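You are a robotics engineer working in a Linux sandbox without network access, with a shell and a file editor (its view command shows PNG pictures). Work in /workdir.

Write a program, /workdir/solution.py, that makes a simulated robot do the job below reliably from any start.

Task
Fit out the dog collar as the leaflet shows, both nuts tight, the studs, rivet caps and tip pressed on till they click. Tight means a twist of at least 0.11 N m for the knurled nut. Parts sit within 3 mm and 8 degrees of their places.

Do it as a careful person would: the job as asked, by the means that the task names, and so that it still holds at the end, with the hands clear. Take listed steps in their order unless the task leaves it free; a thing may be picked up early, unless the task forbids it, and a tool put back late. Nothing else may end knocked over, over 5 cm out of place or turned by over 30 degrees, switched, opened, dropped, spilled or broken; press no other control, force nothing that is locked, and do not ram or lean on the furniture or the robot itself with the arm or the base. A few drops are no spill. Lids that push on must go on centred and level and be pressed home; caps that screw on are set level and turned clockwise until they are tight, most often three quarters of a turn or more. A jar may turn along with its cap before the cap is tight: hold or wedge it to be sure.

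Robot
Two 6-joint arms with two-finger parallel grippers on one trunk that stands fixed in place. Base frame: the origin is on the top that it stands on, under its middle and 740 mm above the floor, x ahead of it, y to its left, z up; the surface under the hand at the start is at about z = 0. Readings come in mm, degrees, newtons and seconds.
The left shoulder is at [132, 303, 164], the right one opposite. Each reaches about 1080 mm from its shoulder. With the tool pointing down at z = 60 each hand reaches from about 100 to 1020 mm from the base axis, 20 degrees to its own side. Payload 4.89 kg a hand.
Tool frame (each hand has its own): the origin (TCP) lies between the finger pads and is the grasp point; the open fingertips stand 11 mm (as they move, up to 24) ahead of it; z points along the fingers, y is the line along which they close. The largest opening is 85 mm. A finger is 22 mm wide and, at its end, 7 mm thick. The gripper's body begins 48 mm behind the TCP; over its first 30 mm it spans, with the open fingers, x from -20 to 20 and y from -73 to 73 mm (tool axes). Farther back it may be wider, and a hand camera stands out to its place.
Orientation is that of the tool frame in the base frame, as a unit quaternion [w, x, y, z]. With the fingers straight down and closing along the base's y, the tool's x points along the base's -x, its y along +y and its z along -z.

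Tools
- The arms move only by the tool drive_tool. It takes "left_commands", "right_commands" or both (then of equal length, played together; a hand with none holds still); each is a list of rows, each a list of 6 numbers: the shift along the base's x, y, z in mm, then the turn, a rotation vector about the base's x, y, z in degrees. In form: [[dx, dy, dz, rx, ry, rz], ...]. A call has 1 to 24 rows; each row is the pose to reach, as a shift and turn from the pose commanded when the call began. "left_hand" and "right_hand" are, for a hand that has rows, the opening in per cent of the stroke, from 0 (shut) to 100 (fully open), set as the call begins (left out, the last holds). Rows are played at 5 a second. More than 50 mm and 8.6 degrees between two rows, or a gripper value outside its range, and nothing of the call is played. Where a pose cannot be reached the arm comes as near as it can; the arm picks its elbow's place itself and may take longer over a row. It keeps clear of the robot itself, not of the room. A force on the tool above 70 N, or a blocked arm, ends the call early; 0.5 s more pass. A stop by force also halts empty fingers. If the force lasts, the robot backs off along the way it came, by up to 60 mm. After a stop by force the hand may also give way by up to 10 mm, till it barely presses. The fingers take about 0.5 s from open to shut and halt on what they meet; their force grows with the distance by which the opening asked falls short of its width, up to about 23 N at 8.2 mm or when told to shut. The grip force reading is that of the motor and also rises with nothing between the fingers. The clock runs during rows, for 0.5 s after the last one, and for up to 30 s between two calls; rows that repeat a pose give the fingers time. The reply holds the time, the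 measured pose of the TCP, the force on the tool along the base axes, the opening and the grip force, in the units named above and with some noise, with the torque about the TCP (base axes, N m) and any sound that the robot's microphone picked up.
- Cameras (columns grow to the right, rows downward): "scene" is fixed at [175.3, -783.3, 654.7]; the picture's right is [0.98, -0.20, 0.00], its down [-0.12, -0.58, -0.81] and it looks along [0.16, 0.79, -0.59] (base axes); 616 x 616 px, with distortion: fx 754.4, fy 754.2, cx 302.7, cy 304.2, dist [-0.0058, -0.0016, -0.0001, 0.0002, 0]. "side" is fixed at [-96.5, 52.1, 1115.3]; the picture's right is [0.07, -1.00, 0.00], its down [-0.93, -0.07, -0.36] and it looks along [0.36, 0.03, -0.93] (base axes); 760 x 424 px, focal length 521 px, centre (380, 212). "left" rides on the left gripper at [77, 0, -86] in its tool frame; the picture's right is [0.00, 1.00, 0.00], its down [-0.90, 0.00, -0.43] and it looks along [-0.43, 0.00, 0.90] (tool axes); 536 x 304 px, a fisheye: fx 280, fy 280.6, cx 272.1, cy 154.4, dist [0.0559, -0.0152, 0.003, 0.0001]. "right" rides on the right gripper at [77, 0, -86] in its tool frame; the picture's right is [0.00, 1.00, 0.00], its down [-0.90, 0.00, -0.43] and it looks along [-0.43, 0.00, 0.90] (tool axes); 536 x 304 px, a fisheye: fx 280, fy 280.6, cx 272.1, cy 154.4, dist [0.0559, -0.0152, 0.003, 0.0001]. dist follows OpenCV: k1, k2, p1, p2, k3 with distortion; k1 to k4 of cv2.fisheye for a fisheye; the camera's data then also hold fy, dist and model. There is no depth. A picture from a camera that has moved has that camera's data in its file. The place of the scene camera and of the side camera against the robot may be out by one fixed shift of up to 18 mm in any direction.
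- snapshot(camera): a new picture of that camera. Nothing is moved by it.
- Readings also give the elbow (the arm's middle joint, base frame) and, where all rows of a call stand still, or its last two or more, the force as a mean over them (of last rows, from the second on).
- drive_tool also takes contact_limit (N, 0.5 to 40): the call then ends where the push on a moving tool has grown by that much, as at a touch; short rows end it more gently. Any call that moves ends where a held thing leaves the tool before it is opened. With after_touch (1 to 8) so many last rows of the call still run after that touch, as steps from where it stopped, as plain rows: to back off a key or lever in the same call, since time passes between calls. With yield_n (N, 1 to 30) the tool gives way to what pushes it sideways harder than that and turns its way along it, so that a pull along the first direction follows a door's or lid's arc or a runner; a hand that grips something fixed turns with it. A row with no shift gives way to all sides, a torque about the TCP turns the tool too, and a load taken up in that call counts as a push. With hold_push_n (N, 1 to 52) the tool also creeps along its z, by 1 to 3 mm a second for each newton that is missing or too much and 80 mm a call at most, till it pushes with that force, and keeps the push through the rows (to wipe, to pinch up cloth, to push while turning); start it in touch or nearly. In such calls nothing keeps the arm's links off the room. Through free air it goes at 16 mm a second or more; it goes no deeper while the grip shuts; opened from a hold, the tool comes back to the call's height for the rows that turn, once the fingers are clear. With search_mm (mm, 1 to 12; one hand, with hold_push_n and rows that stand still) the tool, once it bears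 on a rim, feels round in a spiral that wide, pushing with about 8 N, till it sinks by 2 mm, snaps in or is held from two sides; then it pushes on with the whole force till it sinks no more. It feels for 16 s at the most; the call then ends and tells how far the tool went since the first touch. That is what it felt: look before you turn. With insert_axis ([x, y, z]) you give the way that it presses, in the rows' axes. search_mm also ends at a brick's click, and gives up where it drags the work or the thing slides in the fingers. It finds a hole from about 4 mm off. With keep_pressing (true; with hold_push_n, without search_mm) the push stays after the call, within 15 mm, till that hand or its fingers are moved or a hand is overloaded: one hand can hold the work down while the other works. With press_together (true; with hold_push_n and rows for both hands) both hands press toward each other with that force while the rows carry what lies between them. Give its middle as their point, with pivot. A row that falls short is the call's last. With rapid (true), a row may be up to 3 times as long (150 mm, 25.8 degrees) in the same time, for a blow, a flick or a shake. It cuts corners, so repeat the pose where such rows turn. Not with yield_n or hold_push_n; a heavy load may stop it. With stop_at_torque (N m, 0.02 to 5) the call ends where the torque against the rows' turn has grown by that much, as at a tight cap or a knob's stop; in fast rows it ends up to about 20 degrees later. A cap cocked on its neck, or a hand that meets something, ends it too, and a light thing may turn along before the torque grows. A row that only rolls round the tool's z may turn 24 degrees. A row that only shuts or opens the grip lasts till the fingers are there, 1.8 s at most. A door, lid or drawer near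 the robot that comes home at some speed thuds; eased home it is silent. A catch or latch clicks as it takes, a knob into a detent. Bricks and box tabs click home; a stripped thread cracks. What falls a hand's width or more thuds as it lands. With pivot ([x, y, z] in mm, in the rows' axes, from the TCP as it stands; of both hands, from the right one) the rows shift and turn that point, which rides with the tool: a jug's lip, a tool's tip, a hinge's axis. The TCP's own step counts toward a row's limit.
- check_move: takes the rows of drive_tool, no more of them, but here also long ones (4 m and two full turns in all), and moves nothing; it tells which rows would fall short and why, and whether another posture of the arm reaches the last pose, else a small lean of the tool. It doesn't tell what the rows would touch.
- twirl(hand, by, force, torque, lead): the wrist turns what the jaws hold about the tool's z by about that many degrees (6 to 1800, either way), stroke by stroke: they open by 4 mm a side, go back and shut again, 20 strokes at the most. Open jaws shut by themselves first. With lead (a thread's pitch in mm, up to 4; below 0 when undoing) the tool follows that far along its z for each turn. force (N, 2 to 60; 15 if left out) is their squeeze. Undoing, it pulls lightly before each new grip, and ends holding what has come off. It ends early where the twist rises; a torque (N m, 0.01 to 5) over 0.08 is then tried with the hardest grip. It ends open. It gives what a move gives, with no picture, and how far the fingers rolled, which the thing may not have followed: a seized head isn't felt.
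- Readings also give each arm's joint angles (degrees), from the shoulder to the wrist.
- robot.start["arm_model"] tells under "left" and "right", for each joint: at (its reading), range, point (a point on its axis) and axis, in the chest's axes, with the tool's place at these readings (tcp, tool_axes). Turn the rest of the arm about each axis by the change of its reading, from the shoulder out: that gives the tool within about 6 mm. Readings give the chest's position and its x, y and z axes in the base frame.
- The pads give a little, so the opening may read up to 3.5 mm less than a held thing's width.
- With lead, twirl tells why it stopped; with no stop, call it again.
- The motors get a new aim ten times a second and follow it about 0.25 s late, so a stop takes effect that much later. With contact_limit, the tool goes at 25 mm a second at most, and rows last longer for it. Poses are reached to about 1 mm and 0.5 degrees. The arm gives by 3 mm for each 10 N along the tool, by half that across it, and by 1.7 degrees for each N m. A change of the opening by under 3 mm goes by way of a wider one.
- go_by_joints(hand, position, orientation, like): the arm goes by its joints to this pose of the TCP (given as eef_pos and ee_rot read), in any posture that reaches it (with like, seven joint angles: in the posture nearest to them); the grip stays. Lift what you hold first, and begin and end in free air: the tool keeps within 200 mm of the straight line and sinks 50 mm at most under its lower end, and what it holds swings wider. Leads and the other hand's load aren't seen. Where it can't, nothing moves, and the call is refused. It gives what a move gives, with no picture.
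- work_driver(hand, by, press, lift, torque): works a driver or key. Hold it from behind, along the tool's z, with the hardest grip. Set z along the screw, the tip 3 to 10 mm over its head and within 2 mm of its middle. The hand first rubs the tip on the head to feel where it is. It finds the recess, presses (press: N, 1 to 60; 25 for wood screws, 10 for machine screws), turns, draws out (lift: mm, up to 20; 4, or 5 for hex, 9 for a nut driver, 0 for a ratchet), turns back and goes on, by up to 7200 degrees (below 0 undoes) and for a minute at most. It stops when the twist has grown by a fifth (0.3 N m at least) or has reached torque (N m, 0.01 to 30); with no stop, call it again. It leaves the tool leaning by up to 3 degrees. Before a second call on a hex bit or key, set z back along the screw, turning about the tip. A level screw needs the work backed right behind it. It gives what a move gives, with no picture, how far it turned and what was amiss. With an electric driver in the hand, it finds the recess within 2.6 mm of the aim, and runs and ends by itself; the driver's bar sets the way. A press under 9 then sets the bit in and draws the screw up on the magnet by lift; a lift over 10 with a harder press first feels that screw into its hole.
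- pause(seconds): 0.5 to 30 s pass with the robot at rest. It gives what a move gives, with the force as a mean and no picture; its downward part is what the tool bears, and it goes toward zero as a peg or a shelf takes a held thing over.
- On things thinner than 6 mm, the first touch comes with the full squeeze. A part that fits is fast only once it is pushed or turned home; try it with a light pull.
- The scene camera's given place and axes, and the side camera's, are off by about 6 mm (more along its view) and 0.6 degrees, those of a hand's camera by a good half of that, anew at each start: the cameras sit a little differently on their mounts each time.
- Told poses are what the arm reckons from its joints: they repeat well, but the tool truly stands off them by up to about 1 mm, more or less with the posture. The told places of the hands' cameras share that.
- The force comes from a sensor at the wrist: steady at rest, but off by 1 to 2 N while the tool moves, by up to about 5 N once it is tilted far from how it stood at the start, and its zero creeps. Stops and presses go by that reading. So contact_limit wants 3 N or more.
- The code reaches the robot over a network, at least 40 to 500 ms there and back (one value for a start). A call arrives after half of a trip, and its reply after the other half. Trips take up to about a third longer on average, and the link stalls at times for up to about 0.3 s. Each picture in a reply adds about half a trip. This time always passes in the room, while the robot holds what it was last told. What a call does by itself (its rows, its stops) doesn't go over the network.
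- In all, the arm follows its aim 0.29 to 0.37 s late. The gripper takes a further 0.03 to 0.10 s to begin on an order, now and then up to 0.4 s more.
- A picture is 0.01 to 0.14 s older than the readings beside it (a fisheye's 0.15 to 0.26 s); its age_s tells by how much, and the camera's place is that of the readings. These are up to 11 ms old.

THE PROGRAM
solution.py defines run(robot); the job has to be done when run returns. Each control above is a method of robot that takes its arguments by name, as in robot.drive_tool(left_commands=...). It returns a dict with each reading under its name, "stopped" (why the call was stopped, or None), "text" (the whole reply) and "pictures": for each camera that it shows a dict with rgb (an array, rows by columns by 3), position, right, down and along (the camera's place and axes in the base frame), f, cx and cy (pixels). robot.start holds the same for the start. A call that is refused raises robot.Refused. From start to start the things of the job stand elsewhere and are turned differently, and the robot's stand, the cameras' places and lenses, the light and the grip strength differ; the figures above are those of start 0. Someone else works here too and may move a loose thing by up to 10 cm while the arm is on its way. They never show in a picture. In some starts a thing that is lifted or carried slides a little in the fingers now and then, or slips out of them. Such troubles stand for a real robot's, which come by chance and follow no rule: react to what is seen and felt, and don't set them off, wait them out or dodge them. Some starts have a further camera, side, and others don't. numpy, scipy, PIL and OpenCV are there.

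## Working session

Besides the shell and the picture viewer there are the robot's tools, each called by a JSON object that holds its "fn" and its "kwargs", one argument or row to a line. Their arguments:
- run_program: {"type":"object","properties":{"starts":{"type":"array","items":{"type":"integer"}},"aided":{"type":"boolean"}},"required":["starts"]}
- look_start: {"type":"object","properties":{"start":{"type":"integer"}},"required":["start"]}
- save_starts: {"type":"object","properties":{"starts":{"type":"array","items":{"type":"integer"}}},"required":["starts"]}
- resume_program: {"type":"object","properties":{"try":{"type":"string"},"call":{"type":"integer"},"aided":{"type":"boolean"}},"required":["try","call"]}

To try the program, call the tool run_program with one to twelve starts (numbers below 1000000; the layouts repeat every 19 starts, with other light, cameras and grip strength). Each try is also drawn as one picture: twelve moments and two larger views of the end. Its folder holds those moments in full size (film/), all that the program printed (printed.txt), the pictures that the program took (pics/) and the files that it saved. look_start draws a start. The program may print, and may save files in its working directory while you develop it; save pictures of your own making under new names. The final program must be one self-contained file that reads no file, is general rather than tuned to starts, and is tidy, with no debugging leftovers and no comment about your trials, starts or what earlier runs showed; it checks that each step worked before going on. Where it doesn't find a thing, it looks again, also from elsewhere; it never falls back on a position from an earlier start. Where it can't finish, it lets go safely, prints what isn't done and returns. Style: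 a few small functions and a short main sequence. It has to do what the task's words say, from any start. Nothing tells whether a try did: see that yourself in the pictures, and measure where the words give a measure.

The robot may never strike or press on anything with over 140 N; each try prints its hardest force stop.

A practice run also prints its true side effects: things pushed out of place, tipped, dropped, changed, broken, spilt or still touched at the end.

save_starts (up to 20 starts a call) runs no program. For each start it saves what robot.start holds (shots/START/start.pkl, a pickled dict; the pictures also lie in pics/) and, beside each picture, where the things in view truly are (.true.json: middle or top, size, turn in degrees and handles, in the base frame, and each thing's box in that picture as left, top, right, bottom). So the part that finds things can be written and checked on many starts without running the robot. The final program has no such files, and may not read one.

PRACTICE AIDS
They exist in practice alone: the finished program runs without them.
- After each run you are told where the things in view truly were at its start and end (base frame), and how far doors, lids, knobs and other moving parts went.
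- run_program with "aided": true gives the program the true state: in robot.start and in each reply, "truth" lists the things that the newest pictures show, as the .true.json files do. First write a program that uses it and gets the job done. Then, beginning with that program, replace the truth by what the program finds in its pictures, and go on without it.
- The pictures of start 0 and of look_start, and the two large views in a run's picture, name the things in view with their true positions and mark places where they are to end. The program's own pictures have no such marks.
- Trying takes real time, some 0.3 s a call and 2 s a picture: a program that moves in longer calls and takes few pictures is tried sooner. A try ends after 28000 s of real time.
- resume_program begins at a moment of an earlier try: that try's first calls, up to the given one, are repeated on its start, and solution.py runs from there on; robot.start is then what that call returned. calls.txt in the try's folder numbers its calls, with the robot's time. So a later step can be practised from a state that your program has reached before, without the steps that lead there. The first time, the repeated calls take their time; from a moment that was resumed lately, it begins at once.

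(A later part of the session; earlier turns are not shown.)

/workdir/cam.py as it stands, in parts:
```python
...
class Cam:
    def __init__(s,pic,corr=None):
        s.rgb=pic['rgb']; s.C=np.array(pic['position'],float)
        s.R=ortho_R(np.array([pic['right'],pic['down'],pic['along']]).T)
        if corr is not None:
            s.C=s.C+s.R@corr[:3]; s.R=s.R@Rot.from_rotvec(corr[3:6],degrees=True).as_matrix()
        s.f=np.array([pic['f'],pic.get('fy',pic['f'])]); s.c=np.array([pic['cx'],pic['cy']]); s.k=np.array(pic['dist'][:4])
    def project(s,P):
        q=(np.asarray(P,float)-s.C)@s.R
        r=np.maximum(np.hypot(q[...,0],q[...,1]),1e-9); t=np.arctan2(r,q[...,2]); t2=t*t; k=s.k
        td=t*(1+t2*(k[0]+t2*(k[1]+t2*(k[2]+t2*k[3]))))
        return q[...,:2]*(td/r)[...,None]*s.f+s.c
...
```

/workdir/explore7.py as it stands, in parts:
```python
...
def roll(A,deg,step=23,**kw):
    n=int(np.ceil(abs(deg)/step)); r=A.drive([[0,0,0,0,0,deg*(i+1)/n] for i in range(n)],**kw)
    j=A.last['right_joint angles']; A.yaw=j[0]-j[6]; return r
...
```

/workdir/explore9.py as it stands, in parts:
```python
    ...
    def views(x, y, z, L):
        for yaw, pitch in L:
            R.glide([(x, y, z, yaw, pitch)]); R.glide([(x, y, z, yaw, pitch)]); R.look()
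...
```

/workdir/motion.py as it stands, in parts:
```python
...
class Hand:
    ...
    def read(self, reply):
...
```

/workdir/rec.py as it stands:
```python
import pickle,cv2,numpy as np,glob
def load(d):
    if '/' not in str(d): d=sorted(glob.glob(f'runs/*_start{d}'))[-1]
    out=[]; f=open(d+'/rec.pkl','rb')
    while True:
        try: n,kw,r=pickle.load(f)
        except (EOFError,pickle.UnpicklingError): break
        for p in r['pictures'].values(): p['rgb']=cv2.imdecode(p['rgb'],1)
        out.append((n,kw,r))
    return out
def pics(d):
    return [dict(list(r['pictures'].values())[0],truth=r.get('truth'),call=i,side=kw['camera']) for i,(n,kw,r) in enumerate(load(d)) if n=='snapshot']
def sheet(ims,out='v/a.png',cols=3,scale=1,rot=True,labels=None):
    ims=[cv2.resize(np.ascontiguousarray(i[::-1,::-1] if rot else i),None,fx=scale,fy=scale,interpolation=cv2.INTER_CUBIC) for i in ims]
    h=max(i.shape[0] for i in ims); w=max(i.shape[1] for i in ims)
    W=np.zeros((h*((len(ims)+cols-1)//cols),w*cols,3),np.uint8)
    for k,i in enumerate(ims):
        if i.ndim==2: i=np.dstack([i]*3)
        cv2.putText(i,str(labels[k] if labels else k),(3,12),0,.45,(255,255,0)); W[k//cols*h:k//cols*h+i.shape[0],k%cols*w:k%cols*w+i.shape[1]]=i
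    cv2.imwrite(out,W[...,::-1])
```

```bash
cd /workdir && python - <<'E'
import re
L=open('runs/012_start57/log.txt').read().split('\n')
cur=None
for i,l in enumerate(L):
    if re.match(r'-?\d+ -?\d+ -?\d+ -?\d+$',l):
        x,y,yaw,p=l.split(); t=L[i+1].split('check')[1]
        if (x,y)!=cur: print(); print(x,y,end=': '); cur=(x,y)
        print(f'{yaw}/{p}', 'OK' if 'every row' in t else 'NO', end='; ')
print()
print('\n'.join([l for l in L if 'fall short' in l][::9]))
E
grep -v "head pan, tilt: [^/]*$" runs/012_start19/log.txt runs/012_start38/log.txt | grep -v picture
```

```text
26 -94: -90/0 NO; -45/0 NO; 0/0 NO; 45/0 NO; 90/0 OK; 135/0 OK; 180/0 NO; 225/0 NO; 
13 -117: -90/0 OK; -45/0 OK; 0/0 OK; 45/0 OK; 90/0 OK; 135/0 OK; 180/0 NO; 225/0 NO; 
35 99: -90/0 NO; -45/0 NO; 0/0 NO; 45/0 NO; 90/0 NO; 135/0 NO; 180/0 NO; 225/0 NO; 
53 77: -90/0 OK; -45/0 NO; 0/0 NO; 45/0 NO; 90/0 OK; 135/0 NO; 180/0 NO; 225/0 NO; 
76 -66: -90/0 OK; -45/0 NO; 0/0 OK; 45/0 NO; 90/0 OK; 135/0 OK; 180/0 NO; 225/0 NO; 
83 -19: -90/0 NO; -45/0 OK; 0/0 NO; 45/0 NO; 90/0 NO; 135/0 OK; 180/0 NO; 225/0 NO; 
59 279: -90/0 NO; -45/0 NO; 0/0 NO; 45/0 NO; 90/0 OK; 135/0 NO; 180/0 NO; 225/0 NO; 
169 354: -90/0 NO; -45/0 NO; 0/0 NO; 45/0 NO; 90/0 NO; 135/0 NO; 180/0 NO; 225/0 NO; 
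227 408: -90/0 NO; -45/0 OK; 0/0 NO; 45/0 OK; 90/0 NO; 135/0 OK; 180/0 NO; 225/0 NO; 
80 234: -90/0 OK; -45/0 OK; 0/0 OK; 45/0 OK; 90/0 OK; 135/0 OK; 180/0 NO; 225/0 NO; 
144 -226: -23/0 NO; 67/0 NO; 157/0 NO; -113/0 NO; 
174 -238: -32/0 NO; 58/0 NO; 148/0 NO; -122/0 NO; 
231 -286: -52/0 NO; 38/0 NO; 128/0 NO; -142/0 NO; 
262 -320: -64/0 NO; 26/0 NO; 116/0 NO; -154/0 NO; 
296 -430: -92/0 NO; -2/0 NO; 88/0 NO; -182/0 NO; 
264 -456: -100/0 NO; -10/0 NO; 80/0 NO; -190/0 NO; 
222 -273: -48/0 NO; 42/0 NO; 132/0 NO; -138/0 NO; 
197 -273: -43/0 NO; 47/0 NO; 137/0 NO; -133/0 NO; 
171 -360: 28/15 NO; -152/-15 NO; 28/25 NO; -152/-25 NO; 28/35 OK; -152/-35 OK; 
183 -415: 2/15 NO; -178/-15 NO; 2/25 NO; -178/-25 NO; 2/35 OK; -178/-35 OK; 
171 -514: -40/15 NO; -220/-15 NO; -40/25 OK; -220/-25 NO; -40/35 OK; -220/-35 NO; 
111 -301: 67/15 NO; -113/-15 NO; 67/25 NO; -113/-25 NO; 67/35 OK; -113/-35 OK; 
152 -292: 54/15 NO; -126/-15 NO; 54/25 OK; -126/-25 OK; 54/35 OK; -126/-35 OK; 
217 -344: 26/15 OK; -154/-15 OK; 26/25 OK; -154/-25 OK; 26/35 OK; -154/-35 OK; 
  #20 check right hand would fall short: row 4 (row 4: the arm would meet the robot's body; short by 7.0 mm and 0.0 degrees; no clear posture reaches the last pose from here; it does with the tool turned by [0.0,
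  #37 check right hand would fall short: row 3 (row 3: the arm would meet the robot's body; short by 28.0 mm and 0.0 degrees; no clear posture reaches the last pose from here; it does with the tool turned by [-11
  #47 check right hand would fall short: row 2, 3 (row 2: the arm would meet the robot's body; short by 17.0 mm and 0.0 degrees; no clear posture reaches the last pose from here; it does with the tool turned by [
  #62 check right hand would fall short: row 2, 3 (row 2: the arm would meet the robot's body; short by 14.0 mm and 0.0 degrees; no clear posture reaches the last pose from here; it does with the tool turned by [
  #73 check right hand would fall short: row 5 (row 5: the arm would meet the robot's body; short by 19.0 mm and 0.0 degrees; no clear posture reaches the last pose from here; it does with the tool turned by [11.
  #82 check right hand would fall short: row 4, 5, 6 (row 4: joint 6 at its end (1 is at the shoulder); short by 25.0 mm and 67.0 degrees; no clear posture reaches the last pose from here; it does with the tool t
  #100 check right hand would fall short: row 3 (row 3: the arm would meet the robot's body; short by 39.0 mm and 0.0 degrees; no clear posture reaches the last pose from here; it does with the tool turned by [-14
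  #109 check right hand would fall short: row 3 (row 3: the arm would meet the robot's body; short by 34.0 mm and 0.0 degrees; no clear posture reaches the last pose from here; it does with the tool turned by [-15
  #118 check right hand would fall short: row 4 (row 4: the arm would meet the robot's body; short by 17.0 mm and 0.0 degrees; no clear posture reaches the last pose from here; it does with the tool turned by [-1.
  #127 check right hand would fall short: row 5 (row 5: the arm would meet the robot's body; short by 34.0 mm and 0.0 degrees; no clear posture reaches the last pose from here; it does with the tool turned by [-1.
  #138 check right hand would fall short: row 2, 3 (row 2: the arm would meet the robot's body; short by 36.0 mm and 0.0 degrees; no clear posture reaches the last pose from here; it does with the tool turned by [
  #151 check right hand would fall short: row 3, 4 (row 3: the arm would meet the robot's body; short by 61.0 mm and 0.0 degrees; no clear posture reaches the last pose from here; it does with the tool turned by [
runs/012_start19/log.txt:  #1 1.4 3 l [542.5, 599.0, 340.3] 0 F [-0.1, 0.4, 0.0] Mz 0.0 w 85.2 0.0 
runs/012_start19/log.txt:  #2 7.1 24 l [-75.1, 247.4, 539.5] -90 F [0.0, 0.0, 0.0] Mz -0.01 w 85.2 0.1 
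runs/012_start19/log.txt:  #3 8.2 1 l [-75.6, 246.1, 540.5] -90 F [-1.6, 0.0, 0.2] Mz 0.0 w 85.2 0.1 
runs/012_start19/log.txt:  #4 10.8 9 r [344.4, 49.8, 199.6] 0 F [0.3, -0.1, 0.3] Mz 0.01 w 85.2 0.0 
runs/012_start19/log.txt:  #5 12.8 6 r [345.4, 200.4, 70.7] 0 F [0.1, 0.1, 0.5] Mz 0.0 w 85.2 0.0 
runs/012_start19/log.txt:  #6 14.1 2 r [345.5, 200.4, 69.6] 0 F [-0.4, 0.2, -0.1] Mz 0.0 w 85.2 0.0 
runs/012_start19/log.txt:  #8 18.1 14 r [344.8, 199.7, 70.4] 90 F [-0.4, 0.4, 0.0] Mz 0.02 w 85.2 0.1 
runs/012_start19/log.txt:  #9 19.3 2 r [344.8, 199.8, 69.0] 90 F [0.3, 0.7, -0.7] Mz 0.0 w 85.2 0.1 
runs/012_start19/log.txt:  #11 23.3 14 r [344.8, 199.7, 71.0] 180 F [-0.2, -0.1, -0.3] Mz 0.01 w 85.2 0.1 
runs/012_start19/log.txt:  #12 24.6 2 r [345.7, 199.8, 69.8] 180 F [-0.4, 0.0, -0.1] Mz -0.01 w 85.2 0.0 
runs/012_start19/log.txt:  #14 28.5 14 r [344.5, 200.3, 69.7] 88 F [-0.7, 0.9, -0.1] Mz 0.01 w 85.2 0.1 
runs/012_start19/log.txt:  #15 29.8 2 r [344.5, 200.2, 69.7] 87 F [-1.2, 0.1, 0.3] Mz 0.03 w 85.2 0.1 
runs/012_start19/log.txt:  #17 34.3 16 r [345.5, 199.8, 70.2] 2 F [0.7, 0.4, -1.0] Mz -0.02 w 85.2 0.1 
runs/012_start19/log.txt:  #18 35.6 2 r [345.6, 199.8, 70.1] 2 F [1.6, 0.2, -0.5] Mz 0.0 w 85.2 0.1 
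runs/012_start19/log.txt:  #20 37.7 5 r [269.1, 50.4, 70.4] 0 F [0.5, 0.3, -1.1] Mz -0.01 w 85.2 0.1 
runs/012_start19/log.txt:  #21 39.0 2 r [270.0, 49.4, 37.9] 0 F [-0.5, 1.1, -0.4] Mz 0.0 w 85.2 0.0 
runs/012_start19/log.txt:  #22 40.2 2 r [270.2, 50.5, 38.0] 0 F [-0.4, 1.1, 0.1] Mz -0.01 w 85.2 0.0 
runs/012_start19/log.txt:  #24 44.2 14 r [270.1, 50.6, 37.7] 90 F [-0.6, 0.4, -0.1] Mz 0.0 w 85.2 0.1 
runs/012_start19/log.txt:  #25 45.5 2 r [269.9, 49.3, 37.6] 90 F [0.7, 0.1, -0.2] Mz -0.02 w 85.2 0.0 
runs/012_start19/log.txt:  #27 47.9 6 r [270.3, 50.2, 38.5] 84 F [1.1, 0.3, -0.2] Mz 0.09 w 85.2 0.1 
runs/012_start19/log.txt:  #28 49.2 2 r [270.3, 50.3, 38.7] 84 F [1.3, -0.2, -0.1] Mz 0.11 w 85.2 0.1 
runs/012_start19/log.txt:  #30 53.8 17 r [269.9, 49.2, 37.9] 4 F [-1.3, 0.7, 0.3] Mz 0.03 w 85.2 0.0 
runs/012_start19/log.txt:  #31 55.0 2 r [269.7, 50.2, 37.7] 4 F [-1.1, 0.6, 0.5] Mz 0.01 w 85.2 0.2 
runs/012_start19/log.txt:  #33 59.2 15 r [270.2, 49.9, 38.0] -80 F [-0.1, 1.4, -0.2] Mz -0.05 w 85.2 0.1 
runs/012_start19/log.txt:  #34 60.5 2 r [269.2, 50.1, 37.9] -81 F [-0.6, 2.0, -0.1] Mz -0.04 w 85.2 0.0 
runs/012_start19/log.txt:  #36 64.4 13 r [270.8, 50.2, 70.0] 0 F [0.1, 0.6, 0.3] Mz -0.01 w 85.2 0.1 
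runs/012_start19/log.txt:  #37 65.8 3 r [214.9, -20.6, 69.9] 0 F [0.1, 0.6, -0.7] Mz -0.01 w 85.2 0.0 
runs/012_start19/log.txt:  #38 67.0 2 r [214.7, -19.4, 38.3] 0 F [-0.3, 0.2, -0.1] Mz 0.0 w 85.2 0.0 
runs/012_start19/log.txt:  #39 68.3 2 r [214.6, -19.5, 38.3] 0 F [-0.4, 0.5, 0.7] Mz 0.0 w 85.2 0.1 
runs/012_start19/log.txt:  #41 72.3 14 r [215.4, -20.1, 37.6] 90 F [0.3, 0.0, -0.2] Mz 0.01 w 85.2 0.1 
runs/012_start19/log.txt:  #42 73.5 2 r [215.4, -20.1, 37.6] 90 F [0.3, 0.2, -0.1] Mz 0.0 w 85.2 0.0 
runs/012_start19/log.txt:  #44 76.0 6 r [214.9, -20.1, 38.4] 85 F [1.3, 0.5, -0.6] Mz 0.11 w 85.2 0.0 
runs/012_start19/log.txt:  #45 77.2 2 r [215.0, -20.2, 38.2] 85 F [1.1, -0.1, -0.9] Mz 0.1 w 85.2 0.1 
runs/012_start19/log.txt:  #47 81.8 17 r [214.8, -20.0, 37.6] 4 F [-0.9, 0.1, 0.1] Mz -0.03 w 85.2 0.0 
runs/012_start19/log.txt:  #48 83.0 2 r [214.6, -19.9, 37.5] 4 F [-1.4, 0.2, -0.2] Mz -0.01 w 85.2 0.1 
runs/012_start19/log.txt:  #50 87.2 15 r [215.5, -20.1, 38.9] -80 F [-0.9, 0.4, -0.6] Mz 0.02 w 85.2 0.0 
runs/012_start19/log.txt:  #51 88.5 2 r [214.6, -20.1, 38.0] -81 F [-1.1, 0.8, -0.3] Mz 0.05 w 85.2 0.0 
runs/012_start19/log.txt:  #53 92.3 13 r [215.6, -19.9, 69.9] 0 F [-0.1, 0.3, -0.1] Mz -0.01 w 85.2 0.1 
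runs/012_start19/log.txt:  #54 94.4 6 r [411.9, 4.6, 70.0] 0 F [-0.4, 1.0, 0.4] Mz 0.0 w 85.2 0.0 
runs/012_start19/log.txt:  #55 95.6 2 r [412.1, 5.3, 38.0] 0 F [-0.2, -0.1, 0.2] Mz 0.01 w 85.2 0.0 
runs/012_start19/log.txt:  #56 96.9 2 r [411.9, 5.4, 37.8] 0 F [0.1, 0.8, -0.1] Mz 0.0 w 85.2 0.1 
runs/012_start19/log.txt:  #58 100.9 14 r [411.9, 5.0, 37.6] 90 F [0.2, -0.1, 0.1] Mz -0.02 w 85.2 0.1 
runs/012_start19/log.txt:  #59 102.1 2 r [411.6, 4.8, 38.2] 90 F [0.4, 0.1, 0.3] Mz -0.01 w 85.2 0.1 
runs/012_start19/log.txt:  #61 104.7 6 r [411.9, 4.7, 37.7] 86 F [0.9, -0.6, -0.3] Mz 0.06 w 85.2 0.0 
runs/012_start19/log.txt:  #62 105.9 2 r [412.0, 4.7, 37.7] 86 F [0.7, -0.8, -0.4] Mz 0.06 w 85.2 0.0 
runs/012_start19/log.txt:  #64 110.5 17 r [412.5, 5.4, 38.7] 3 F [-0.6, 0.6, 0.6] Mz 0.04 w 85.2 0.1 
runs/012_start19/log.txt:  #65 111.7 2 r [412.3, 5.8, 37.7] 4 F [-1.6, 0.3, -0.3] Mz -0.02 w 85.2 0.0 
runs/012_start19/log.txt:  #67 115.9 15 r [411.5, 4.6, 38.6] -80 F [-1.0, 1.8, -0.2] Mz 0.01 w 85.2 0.1 
runs/012_start19/log.txt:  #68 117.2 2 r [411.8, 4.3, 37.3] -80 F [-0.7, 0.9, 0.0] Mz 0.01 w 85.2 0.1 
runs/012_start19/log.txt:  #70 121.1 13 r [412.5, 5.5, 70.5] 0 F [0.4, 0.2, -0.1] Mz 0.01 w 85.2 0.0 
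runs/012_start38/log.txt:  #1 1.2 2 l [538.1, 536.6, 343.2] 0 F [0.4, -0.2, 0.2] Mz 0.0 w 85.1 0.0 
runs/012_start38/log.txt:  #2 6.7 24 l [-75.5, 247.4, 540.2] -90 F [0.9, -0.6, -0.6] Mz 0.0 w 85.1 0.2 
runs/012_start38/log.txt:  #3 9.4 10 r [344.6, 49.7, 199.6] 0 F [0.2, -0.3, -0.1] Mz 0.02 w 85.1 0.2 
runs/012_start38/log.txt:  #4 11.3 6 r [345.5, 200.5, 70.3] 0 F [-0.4, -0.7, 0.1] Mz 0.0 w 85.1 0.1 
runs/012_start38/log.txt:  #5 12.4 2 r [345.6, 200.3, 70.4] 0 F [-0.4, -1.3, 0.0] Mz 0.0 w 85.1 0.1 
runs/012_start38/log.txt:  #7 16.0 14 r [344.2, 199.8, 70.1] 90 F [0.3, -0.7, 0.3] Mz 0.01 w 85.1 0.1 
runs/012_start38/log.txt:  #8 17.1 2 r [345.3, 199.9, 70.1] 90 F [-0.1, -0.4, -0.1] Mz 0.01 w 85.1 0.1 
runs/012_start38/log.txt:  #10 20.7 14 r [345.2, 200.0, 70.0] 180 F [0.2, -0.2, -0.5] Mz 0.0 w 85.1 0.0 
runs/012_start38/log.txt:  #11 21.8 2 r [344.0, 200.2, 69.8] 180 F [-0.2, -0.7, -0.3] Mz 0.0 w 85.1 0.0 
runs/012_start38/log.txt:  #13 25.4 14 r [345.7, 199.7, 70.2] 88 F [-1.6, -0.7, 1.5] Mz 0.07 w 85.1 0.1 
runs/012_start38/log.txt:  #14 26.5 2 r [344.8, 199.7, 69.0] 88 F [-1.5, -0.5, 1.2] Mz 0.08 w 85.1 0.1 
runs/012_start38/log.txt:  #16 30.5 16 r [344.9, 200.7, 70.7] 2 F [-0.4, 0.7, 0.1] Mz -0.05 w 85.1 0.0 
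runs/012_start38/log.txt:  #17 31.6 2 r [345.0, 199.6, 69.2] 3 F [-0.2, 1.4, 0.4] Mz -0.1 w 85.1 0.0 
runs/012_start38/log.txt:  #19 33.4 5 r [203.1, 300.0, 70.1] 0 F [-0.2, -0.7, -0.7] Mz 0.0 w 85.1 0.0 
runs/012_start38/log.txt:  #20 34.5 2 r [203.3, 300.3, 55.0] 0 F [-0.1, -0.8, -0.4] Mz 0.02 w 85.1 0.1 
runs/012_start38/log.txt:  #21 35.6 2 r [203.2, 300.3, 55.0] 0 F [-0.2, -0.6, 0.3] Mz 0.01 w 85.1 0.0 
runs/012_start38/log.txt:  #23 39.4 15 r [203.0, 299.8, 55.2] 94 F [-0.6, -0.7, -0.6] Mz 0.01 w 85.1 0.2 
runs/012_start38/log.txt:  #24 40.5 2 r [202.9, 299.8, 55.2] 95 F [0.2, -1.2, -0.6] Mz 0.0 w 85.1 0.0 
runs/012_start38/log.txt:  #26 42.3 5 r [202.8, 300.0, 55.1] 93 F [1.0, -0.9, -1.8] Mz 0.08 w 85.1 0.0 
runs/012_start38/log.txt:  #27 43.4 2 r [202.8, 300.0, 55.0] 92 F [1.2, -0.7, -1.9] Mz 0.1 w 85.1 0.0 
runs/012_start38/log.txt:  #29 45.8 8 r [203.4, 300.1, 54.8] 93 F [-1.0, -0.1, 0.9] Mz 0.05 w 85.1 0.2 
runs/012_start38/log.txt:  #30 46.9 2 r [203.4, 300.1, 54.8] 93 F [-0.9, 0.0, 1.3] Mz 0.05 w 85.1 0.0 
runs/012_start38/log.txt:  #32 50.5 14 r [202.4, 299.7, 55.6] 8 F [-0.6, -2.0, -1.2] Mz -0.1 w 85.1 0.1 
runs/012_start38/log.txt:  #33 51.6 2 r [202.4, 299.6, 54.6] 8 F [-0.7, -2.1, -1.2] Mz -0.09 w 85.1 0.0 
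runs/012_start38/log.txt:  #35 54.2 9 r [203.7, 300.5, 55.3] 7 F [0.3, 1.5, 0.6] Mz -0.12 w 85.1 0.1 
runs/012_start38/log.txt:  #36 55.3 2 r [202.7, 299.6, 55.2] 7 F [-0.2, 1.7, 0.6] Mz -0.14 w 85.1 0.2 
runs/012_start38/log.txt:  #38 56.9 13 r [202.5, 300.5, 54.3] -17 F [-0.3, 0.9, 0.8] Mz -0.06 w 85.1 0.0 right hand out of reach, approached as far as the arm can: row 4 (row 4: the arm would meet the other arm; short by 0.0 mm and 4.0
runs/012_start38/log.txt:  #39 57.8 9 r [202.5, 300.6, 54.3] -17 F [-0.1, 1.2, 0.9] Mz -0.08 w 85.1 0.0 right hand out of reach, approached as far as the arm can: row 1 (row 1: the arm would meet the other arm; short by 0.0 mm and 7.0
runs/012_start38/log.txt:  #41 59.6 5 r [203.3, 299.2, 70.9] 0 F [0.7, -0.5, -0.7] Mz -0.02 w 85.1 0.1 
runs/012_start38/log.txt:  #42 61.1 4 r [213.9, 181.5, 69.7] 0 F [0.0, -0.3, -0.7] Mz 0.0 w 85.1 0.0 
runs/012_start38/log.txt:  #43 62.2 2 r [213.8, 182.5, 54.7] 0 F [-0.2, -0.5, -0.2] Mz 0.02 w 85.1 0.0 
runs/012_start38/log.txt:  #44 63.3 2 r [213.9, 182.4, 54.6] 0 F [0.4, -0.7, 0.3] Mz 0.01 w 85.1 0.1 
runs/012_start38/log.txt:  #46 67.1 15 r [214.2, 182.0, 55.6] 95 F [0.0, -0.4, -0.5] Mz 0.01 w 85.1 0.1 
runs/012_start38/log.txt:  #47 68.2 2 r [214.3, 182.1, 54.6] 95 F [-0.2, -0.6, -0.6] Mz 0.01 w 85.1 0.1 
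runs/012_start38/log.txt:  #49 70.0 5 r [214.2, 181.3, 55.6] 92 F [0.8, -0.7, -1.1] Mz 0.06 w 85.1 0.1 
runs/012_start38/log.txt:  #50 71.1 2 r [214.2, 182.5, 54.5] 93 F [1.3, -0.2, -1.8] Mz 0.1 w 85.1 0.1 
runs/012_start38/log.txt:  #52 73.5 8 r [213.9, 181.6, 55.7] 93 F [-1.0, -0.4, 1.8] Mz 0.05 w 85.1 0.0 
runs/012_start38/log.txt:  #53 74.6 2 r [213.6, 182.4, 54.5] 93 F [-0.2, -0.6, 1.7] Mz 0.0 w 85.1 0.1 
runs/012_start38/log.txt:  #55 78.2 14 r [214.5, 181.7, 55.4] 8 F [-0.4, -3.0, -1.1] Mz -0.17 w 85.1 0.1 
runs/012_start38/log.txt:  #56 79.3 2 r [213.4, 181.6, 54.5] 8 F [-0.1, -3.0, -1.0] Mz -0.17 w 85.1 0.0 
runs/012_start38/log.txt:  #58 81.9 9 r [214.1, 182.7, 55.2] 8 F [0.1, 1.4, 0.9] Mz -0.11 w 85.1 0.1 
runs/012_start38/log.txt:  #59 83.0 2 r [214.1, 181.4, 55.0] 8 F [-0.3, 1.6, 0.9] Mz -0.13 w 85.1 0.1 
runs/012_start38/log.txt:  #61 86.5 13 r [214.2, 182.6, 55.1] -70 F [-0.1, -0.2, -0.6] Mz 0.0 w 85.1 0.1 
runs/012_start38/log.txt:  #62 87.6 2 r [214.1, 181.9, 55.2] -70 F [0.5, -0.7, 0.0] Mz 0.0 w 85.1 0.1 
runs/012_start38/log.txt:  #64 90.6 11 r [213.7, 181.4, 69.1] 0 F [0.2, -0.8, -0.6] Mz -0.01 w 85.1 0.2 
```

```bash
cd /workdir && python - <<'E'
from rec import *
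from cam import Cam
P=pics('runs/012_start19'); ims=[]
for g,parts in enumerate([[(276,66),(260,30)],[(200,-2),(221,-41)],[(418,0)]]):
  for xy in parts:
    for p in P[5+5*g:10+5*g]:
        c=Cam(p); uv=c.project([*xy,7]); im=cv2.getRectSubPix(p['rgb'],(54,54),tuple(map(float,uv))); ims.append(im)
sheet(ims,cols=5,scale=5.5)
P=pics('runs/012_start38')
sheet([P[i]['rgb'][:,90:450] for i in (5,6,7,8,9,10,13,14,17)],'v/b.png',cols=3,scale=1.6)
E
```

```text
(no output)
```

View /workdir/v/a.png

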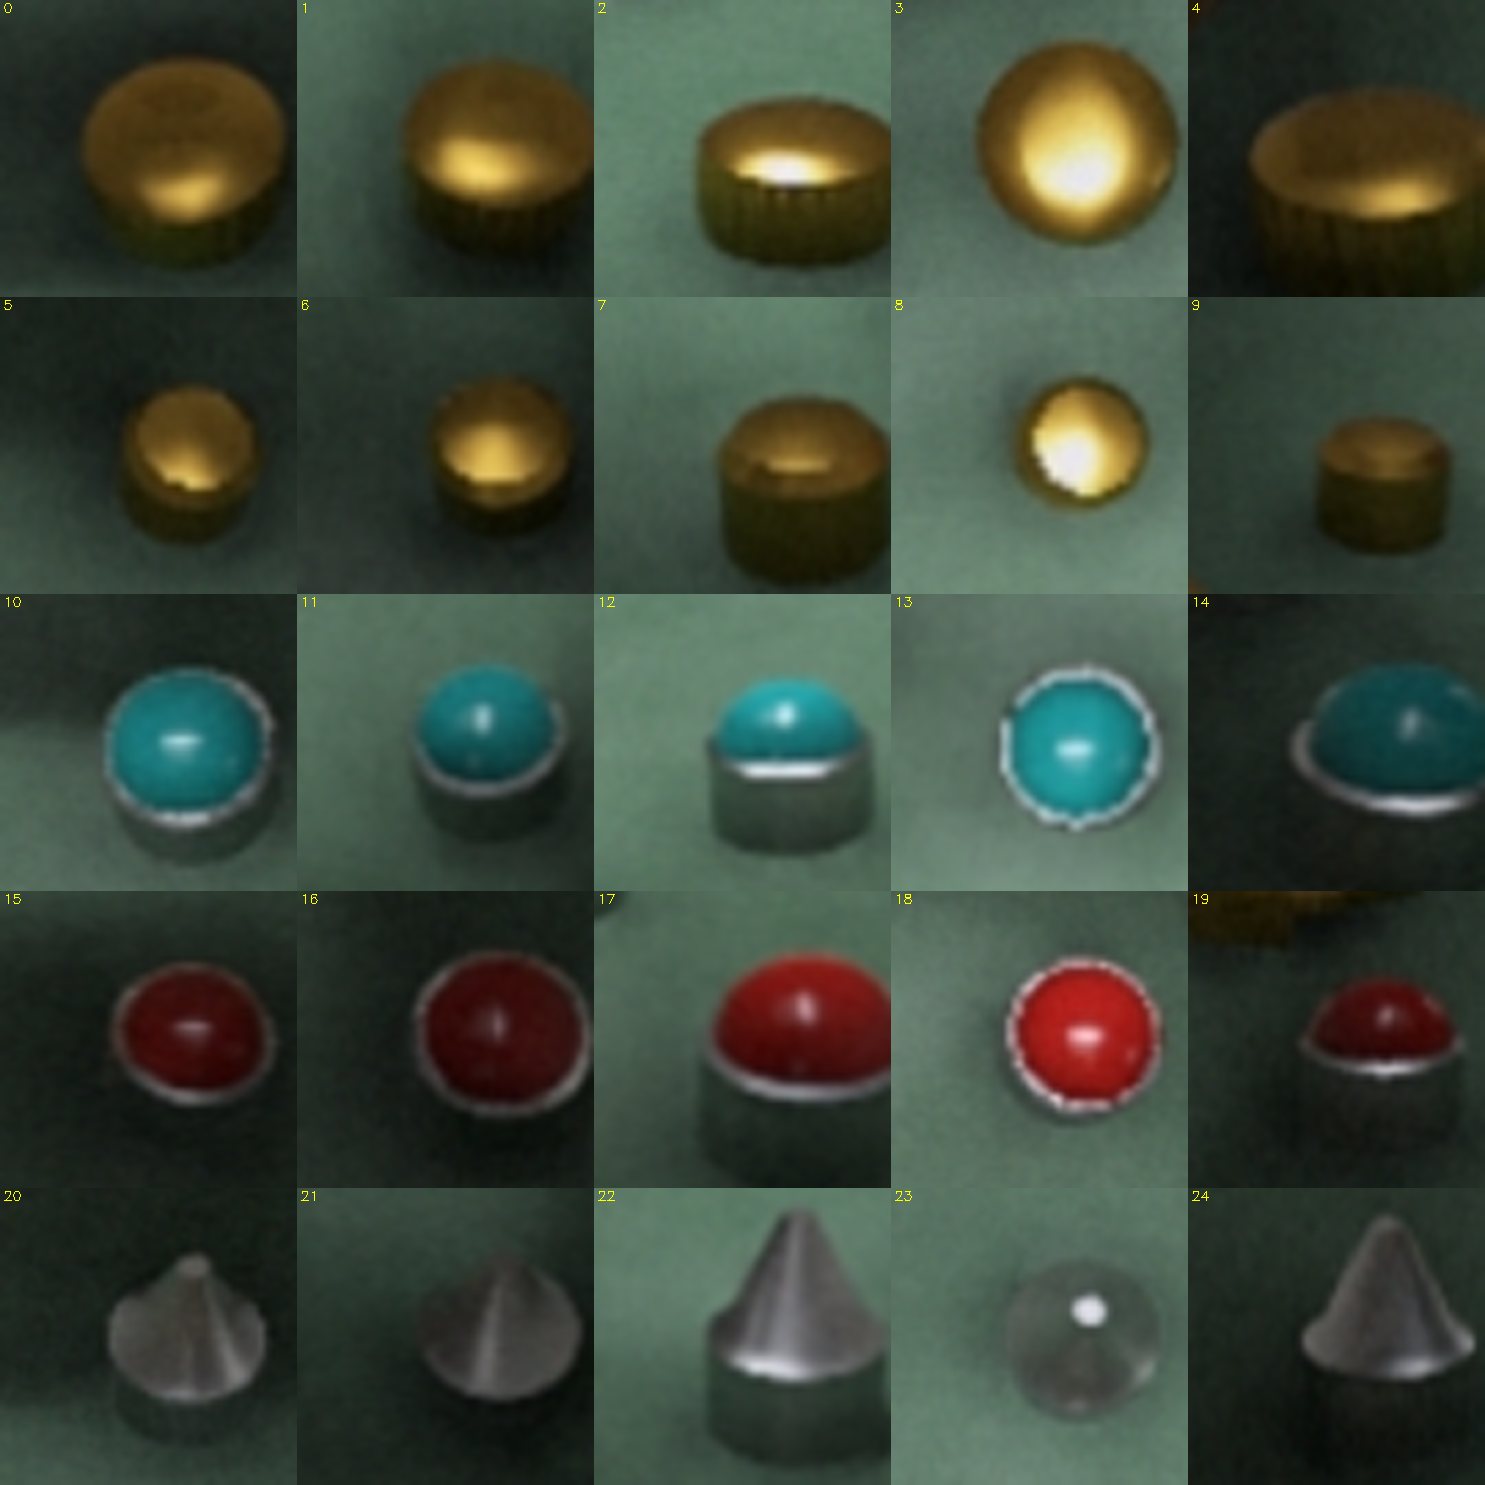

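View /workdir/v/b.png

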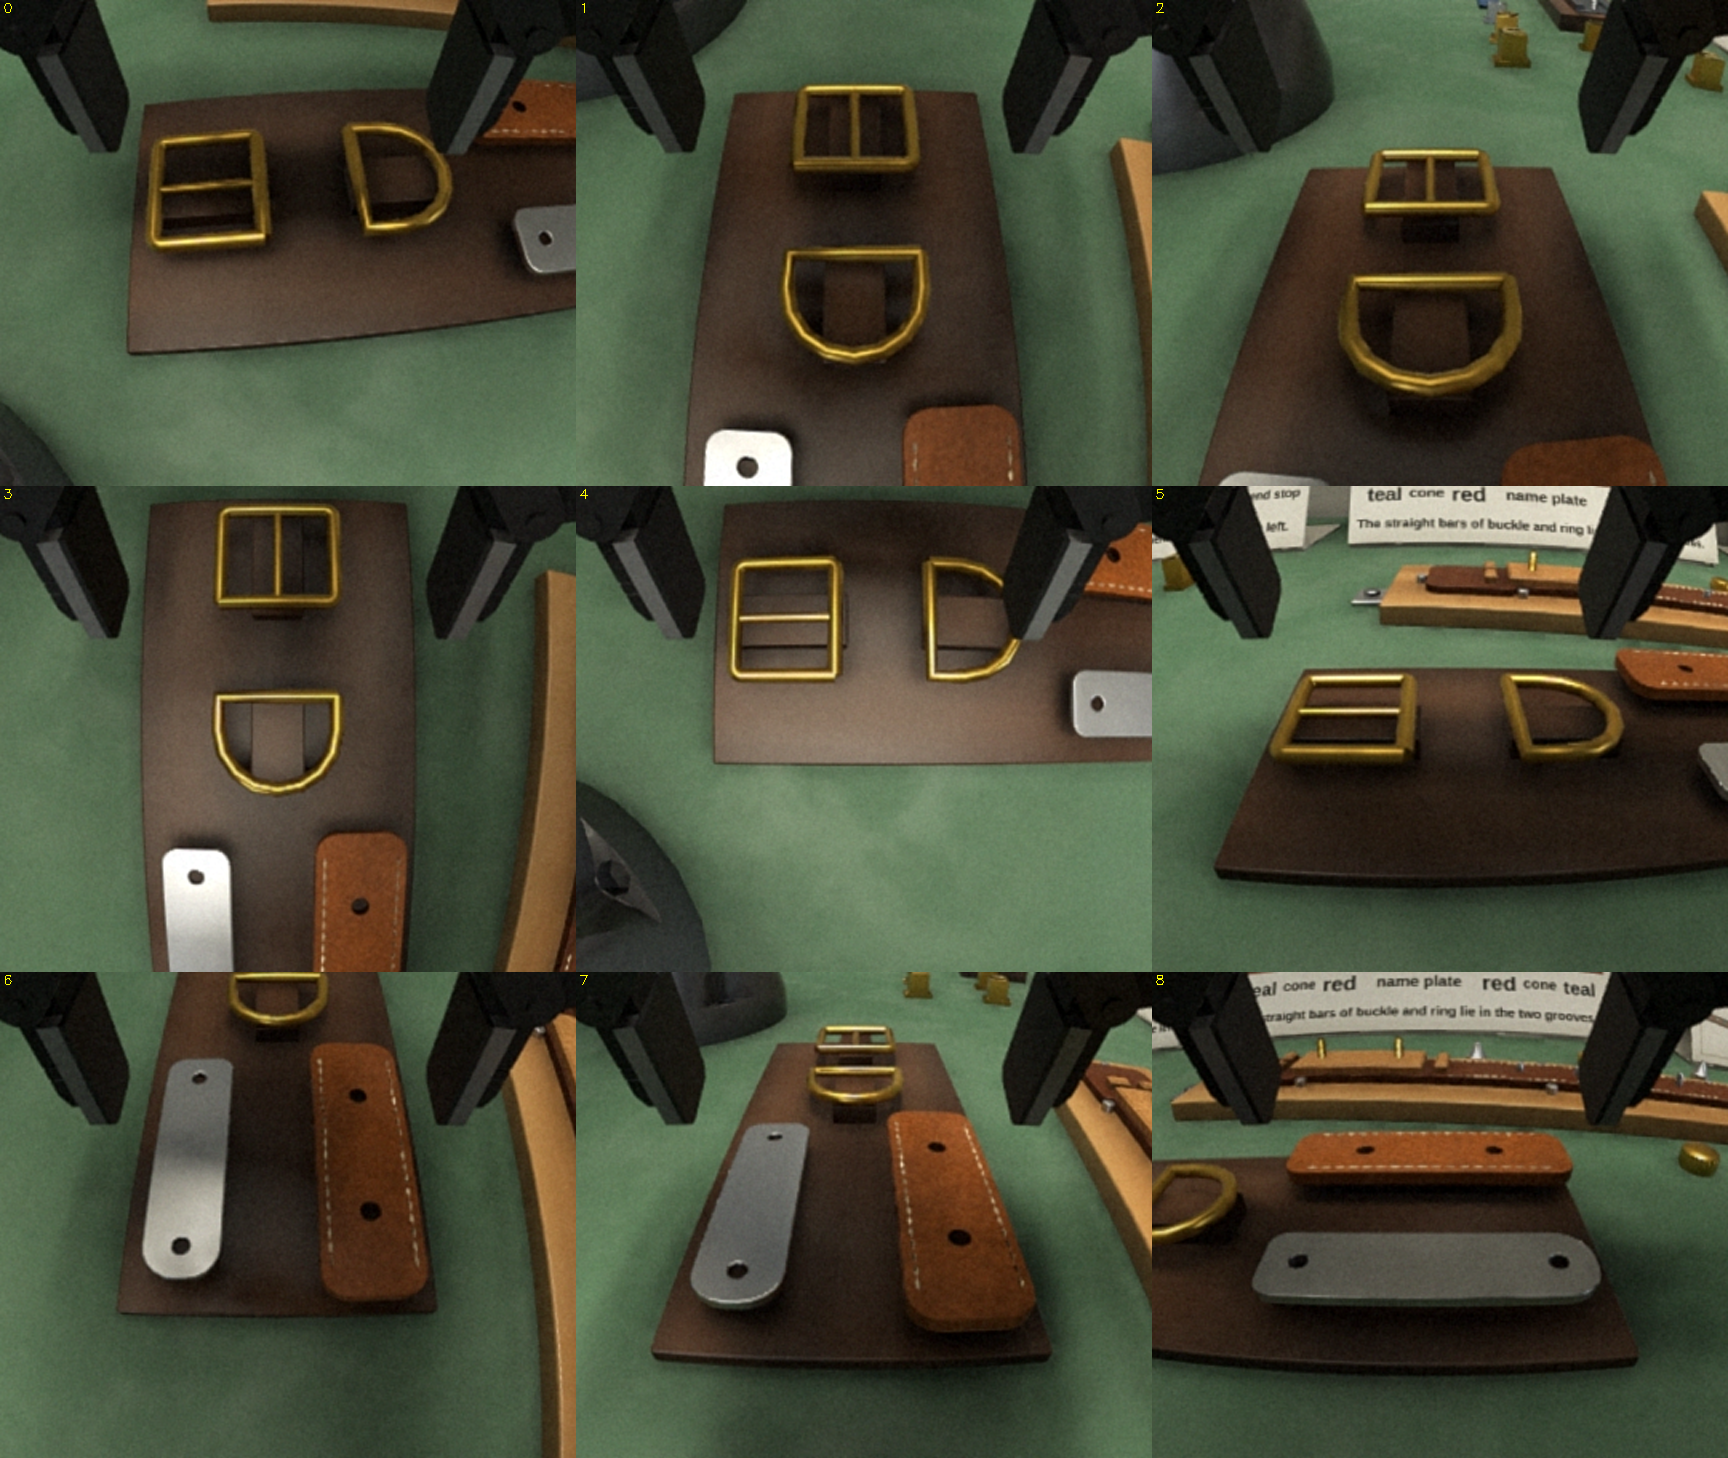

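```bash
cd /workdir
cat > vision.py <<'E'
import cv2
import numpy as np
from scipy.spatial.transform import Rotation


def frame(yaw, pitch=0.0):
    return Rotation.from_euler("ZY", [yaw, pitch], degrees=True).as_matrix()


def circle(radius, x=0.0, y=0.0):
    angles = np.linspace(0, 2 * np.pi, 24, endpoint=False)
    return np.c_[x + radius * np.cos(angles), y + radius * np.sin(angles)]


def oblong(x0, x1, half, corner=0.0):
    return np.vstack([circle(corner, x, y) for x in (x0 + corner, x1 - corner) for y in (corner - half, half - corner)])


def mirrored(*points):
    return np.vstack([points, np.multiply(points, (1, -1))])


def prism(outline, *heights):
    return np.vstack([np.c_[outline, np.full(len(outline), z)] for z in heights])


def turned(*profile):
    return np.vstack([prism(circle(radius), z) for radius, z in profile])


STRAP = [prism(oblong(-284.5, 289.5, 40), 0, 12),
         prism(mirrored((-213, 17), (250, 17), (267.5, 3)), 12, 17),
         prism(oblong(-264, -212.5, 22, 8), 12, 17),
         prism(oblong(-218.7, -147.3, 15), 17, 21.5),
         prism(oblong(-140.7, -134.3, 13), 17, 21.5),
         *[prism(circle(2.7, u, v), 12, 16.5) for u in (-211.5, -80, 30, 140, 210) for v in (-20.5, 20.5)],
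         *[prism(circle(1.9, u), 17) for u in (185, 203, 221)],
         *[prism(circle(1.6, u), 17, 22) for u in (-95, -63, -31, 91, 123, 155, 250)],
         *[prism(circle(1.6, u), 17, 25) for u in (-2, 62)],
         *[prism(circle(2, u), 21.5, 32) for u in (-205, -161)]]


def place(points, pose):
    return points @ frame(*pose[3:5]).T + pose[:3]


def hull(points):
    return cv2.convexHull(points.astype(np.float32), returnPoints=False)[:, 0]


def outline(solids, eye):
    """Points and tangents along the edges of convex solids as seen from the eye; later solids hide earlier ones."""
    def flat(points):
        return (points - eye)[:, :2] / (eye[2] - points[:, 2:])

    points, tangents = np.zeros((0, 3)), np.zeros((0, 3))
    for solid in solids:
        corners = solid[hull(flat(solid))]
        sides = np.roll(corners, -1, 0) - corners
        lengths = np.linalg.norm(sides, axis=1)
        rim = flat(corners)
        along, offsets = np.roll(rim, -1, 0) - rim, flat(points)[:, None] - rim
        shown = (along[:, 0] * offsets[..., 1] < along[:, 1] * offsets[..., 0]).any(1)
        ends = np.cumsum(lengths)
        marks = np.arange(0.3, ends[-1], np.sqrt(ends[-1]) / 6)
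        side = np.searchsorted(ends, marks)
        unit = sides[side] / lengths[side, None]
        points = np.vstack([points[shown], corners[side] + unit * (marks - ends[side] + lengths[side])[:, None]])
        tangents = np.vstack([tangents[shown], unit])
    return points, tangents


class View:
    """A hand camera's picture with its fisheye geometry; mount corrects the camera's told place and axes."""

    def __init__(self, picture, mount, width):
        self.rgb, self.mount = picture["rgb"], mount
        self.told_eye = np.array(picture["position"], float)
        self.told_axes = Rotation.from_matrix(np.c_[picture["right"], picture["down"], picture["along"]]).as_matrix()
        self.focal = np.array([picture["f"], picture["fy"]])
        self.middle = np.array([picture["cx"], picture["cy"]])
        self.lens = np.r_[np.array(picture["dist"])[3::-1], 1]
        self.free = np.ones(self.rgb.shape[:2], np.uint8)

    @property
    def eye(self):
        return self.told_eye + self.told_axes @ self.mount[:3]

    def project(self, points, mount=None):
        mount = self.mount if mount is None else mount
        local = ((points - self.told_eye) @ self.told_axes - mount[:3]) @ Rotation.from_rotvec(mount[3:], degrees=True).as_matrix()
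        off_axis = np.hypot(local[..., 0], local[..., 1]) + 1e-9
        angle = np.arctan2(off_axis, local[..., 2])
        scale = angle * np.polyval(self.lens, np.minimum(angle, 1.5) ** 2) / off_axis
        return local[..., :2] * scale[..., None] * self.focal + self.middle

    def sample(self, image, pixels):
        return cv2.remap(image, pixels.astype(np.float32), None, cv2.INTER_CUBIC)

    def edges(self, solids, pose, reach):
        """For the solids' visible outline: its points, the nearest edge in the picture, normals and weights."""
        points, tangents = outline(solids, (self.eye - pose[:3]) @ frame(*pose[3:5]))
        pixels = self.project(place(points, pose))
        along = self.project(place(points + 0.1 * tangents, pose)) - pixels
        along /= np.linalg.norm(along, axis=1, keepdims=True)
        normals = along[:, ::-1] * (1, -1)
        shown = self.sample(self.free, pixels[:, None] + normals[:, None] * [[-3], [3]]).min(1) > 0
        across = np.arange(-reach - 1.5, reach + 1.6, 0.5)
        lines = pixels[:, None] + normals[:, None] * across[:, None]
        profiles = sum(self.sample(self.rgb.astype(np.float32), lines + k * along[:, None]) for k in (-1, 0, 1)) / 3
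        steps = profiles[:, 4:] - profiles[:, :-4]
        slope = np.linalg.norm(steps - 0.5 * steps.mean(2, keepdims=True), axis=2)
        peaks = (slope[:, 1:-1] >= slope[:, :-2]) & (slope[:, 1:-1] > slope[:, 2:])
        best = np.argmax(np.sqrt(slope[:, 1:-1]) * peaks * np.exp(-0.5 * (across[3:-3] / reach) ** 2), axis=1)
        before, top, after = (slope[np.arange(len(best)), best + k] for k in range(3))
        offsets = across[best + 3] + 0.25 * np.clip((after - before) / (2 * top - before - after + 1e-6), -1, 1)
        weights = peaks.any(1) * top ** 2 / (top ** 2 + 30 + 0.5 * profiles.mean((1, 2)))
        return points[shown], (pixels + normals * offsets[:, None])[shown], normals[shown], weights[shown]


def align(views, solids, pose, spread, reaches=(3, 2, 1.5), mount_spread=(0,) * 6):
    """Fit a pose (x, y, z, yaw, pitch), and the camera mount if it may vary, to the edges in the views.

    Returns the pose and the share of the outline that lies on clear edges."""
    spread = np.r_[spread, mount_spread]
    free = np.flatnonzero(spread)
    first = np.r_[pose, views[0].mount]
    values = first.copy()
    for reach in reaches:
        found = [view.edges(solids, values[:5], reach) for view in views]

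        def misses(trial):
            return np.concatenate([((view.project(place(points, trial), trial[5:]) - pixels) * normals).sum(1)
                                   for view, (points, pixels, normals, _) in zip(views, found)])

        miss, clear = misses(values), np.concatenate([edges[3] for edges in found])
        slopes = np.array([(misses(values + 0.01 * np.eye(11)[k]) - miss) / 0.01 for k in free]).T
        step = np.zeros(len(free))
        for softness in reach * np.array([2, 1, 0.5, 0.3, 0.3, 0.3]):
            weighted = slopes.T * clear / (1 + ((miss + slopes @ step) / softness) ** 2) ** 2
            step = np.linalg.solve(weighted @ slopes + np.diag(spread[free] ** -2.0),
                                   (first - values)[free] / spread[free] ** 2 - weighted @ miss)
        values[free] += step
        views[0].mount[:] = values[5:]
    return values[:5], np.sum(clear * (np.abs(miss + slopes @ step) < 0.9)) / max(len(clear), 20)
E
cat > vt.py <<'E'
from rec import *
import importlib,sys
from vision import *
def draw(view,solids,pose,scale=3,im=None,col=(0,255,255)):
    if im is None: im=cv2.resize(view.rgb,None,fx=scale,fy=scale,interpolation=cv2.INTER_CUBIC)
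    pts,_=outline(solids,(view.eye-pose[:3])@frame(*pose[3:5]))
    for p in view.project(place(pts,pose)):
        x,y=int(round((p[0]+.5)*scale-.5)),int(round((p[1]+.5)*scale-.5))
        if 0<=x<im.shape[1] and 0<=y<im.shape[0]: im[y:y+2,x:x+2]=col
    return im
def planview(view,pose,z,w,h,res,grid=5):
    u,v=np.meshgrid(np.arange(-w/2,w/2,res),np.arange(-h/2,h/2,res))
    im=view.sample(view.rgb,view.project(place(np.stack([u,-v,np.full_like(u,z)],-1),pose)))
    for k in np.arange(-200,200,grid):
        for l in np.arange(-200,200,grid):
            x,y=int(round((k+w/2)/res)),int(round((l+h/2)/res))
            if 0<=x<im.shape[1] and 0<=y<im.shape[0]: im[y:y+2,x:x+2]=(255,0,255) if k==0 or l==0 else (0,255,255)
    return im
E
python - <<'E'
from vt import *
import time
np.set_printoptions(precision=2,suppress=True,linewidth=150)
M={}
for s in (19,38,57):
    P=pics(f'runs/012_start{s}')[:5]
    for sel,zs in (([0,1,2,3,4],1),([0,1,2,3,4],0),([0,1,2],0),([0,1],0),([0,2],0)):
        m=np.zeros(6); V=[View(P[i],m,85) for i in sel]; t=time.time()
        pose,q=align(V,STRAP,np.array([345.,50,0,-90,0]),[3,3,zs,1,0],(9,7,5,3,2,1.5,1.5),[4,4,4,.4,.4,.4])
        print(s,sel,pose,m,round(q,2),round(time.time()-t,1))
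        if len(sel)==5 and zs==0:
            M[s]=m
            for v in V: print('    ',align([v],STRAP,pose,[1,1,1,.3,0])[0])
pickle.dump(M,open('mounts.pkl','wb'))
E
```

```text
19 [0, 1, 2, 3, 4] [345.72  50.74  -1.04 -89.73   0.  ] [ 3.54 -0.86  3.45 -0.43  0.48  0.09] 0.7 0.6
19 [0, 1, 2, 3, 4] [345.74  50.73   0.   -89.71   0.  ] [ 3.45  0.02  2.62 -0.33  0.51  0.07] 0.69 0.6
     [345.91  50.69  -0.09 -89.72   0.  ]
     [345.21  50.6    0.17 -89.86   0.  ]
     [345.81  50.71  -0.03 -89.65   0.  ]
     [345.72  51.46  -0.41 -89.73   0.  ]
     [345.56  50.73   0.04 -89.72   0.  ]
19 [0, 1, 2] [345.41  50.7    0.   -89.86   0.  ] [ 3.69  0.05  2.51 -0.29  0.43  0.21] 0.71 0.3
19 [0, 1] [345.34  50.62   0.   -89.88   0.  ] [ 3.58  0.28  2.42 -0.2   0.44  0.2 ] 0.7 0.2
19 [0, 2] [345.4   49.61   0.   -89.85   0.  ] [ 1.08  0.47  0.37 -0.15  0.39  0.22] 0.51 0.2
38 [0, 1, 2, 3, 4] [345.92  50.29  -0.59 -90.04   0.  ] [-1.33 -4.    2.39 -0.28 -0.27 -0.24] 0.69 0.6
38 [0, 1, 2, 3, 4] [345.94  50.31   0.   -90.02   0.  ] [-1.36 -3.43  1.84 -0.18 -0.25 -0.26] 0.68 0.6
     [345.89  50.16   0.21 -90.05   0.  ]
     [346.17  50.1    0.26 -90.01   0.  ]
     [346.12  50.38  -0.22 -89.9    0.  ]
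     [345.79  50.5   -0.92 -89.95   0.  ]
     [345.83  50.36  -0.02 -90.     0.  ]
38 [0, 1, 2] [345.69  50.22   0.   -90.15   0.  ] [-1.04 -3.27  1.84 -0.11 -0.32 -0.14] 0.7 0.3
38 [0, 1] [345.72  50.15   0.   -90.16   0.  ] [-0.94 -3.16  2.08 -0.09 -0.38 -0.16] 0.69 0.2
38 [0, 2] [345.67  50.22   0.   -90.15   0.  ] [-1.14 -4.94  1.87 -0.71 -0.29 -0.13] 0.7 0.2
57 [0, 1, 2, 3, 4] [345.04  49.66  -1.59 -90.12   0.  ] [ 2.3  -0.96 -3.45 -0.43 -0.13  0.16] 0.73 0.6
57 [0, 1, 2, 3, 4] [345.13  49.66   0.   -90.02   0.  ] [ 2.15  0.29 -4.73 -0.3  -0.06  0.07] 0.69 0.6
     [345.34  49.57   0.14 -90.06   0.  ]
     [344.99  49.95  -0.2  -90.06   0.  ]
     [344.88  49.67  -0.45 -90.1    0.  ]
     [345.16  50.82  -0.63 -89.94   0.  ]
     [344.84  49.62   0.07 -90.01   0.  ]
57 [0, 1, 2] [345.59  49.67   0.   -89.91   0.  ] [ 2.06  0.14 -5.01 -0.3  -0.05 -0.04] 0.72 0.3
57 [0, 1] [345.32  49.47   0.   -89.96   0.  ] [ 1.93 -0.22 -4.72 -0.37 -0.02 -0.02] 0.73 0.2
57 [0, 2] [345.55  49.6    0.   -89.96   0.  ] [ 2.27 -1.55 -4.95 -0.89 -0.08 -0.03] 0.73 0.2
```

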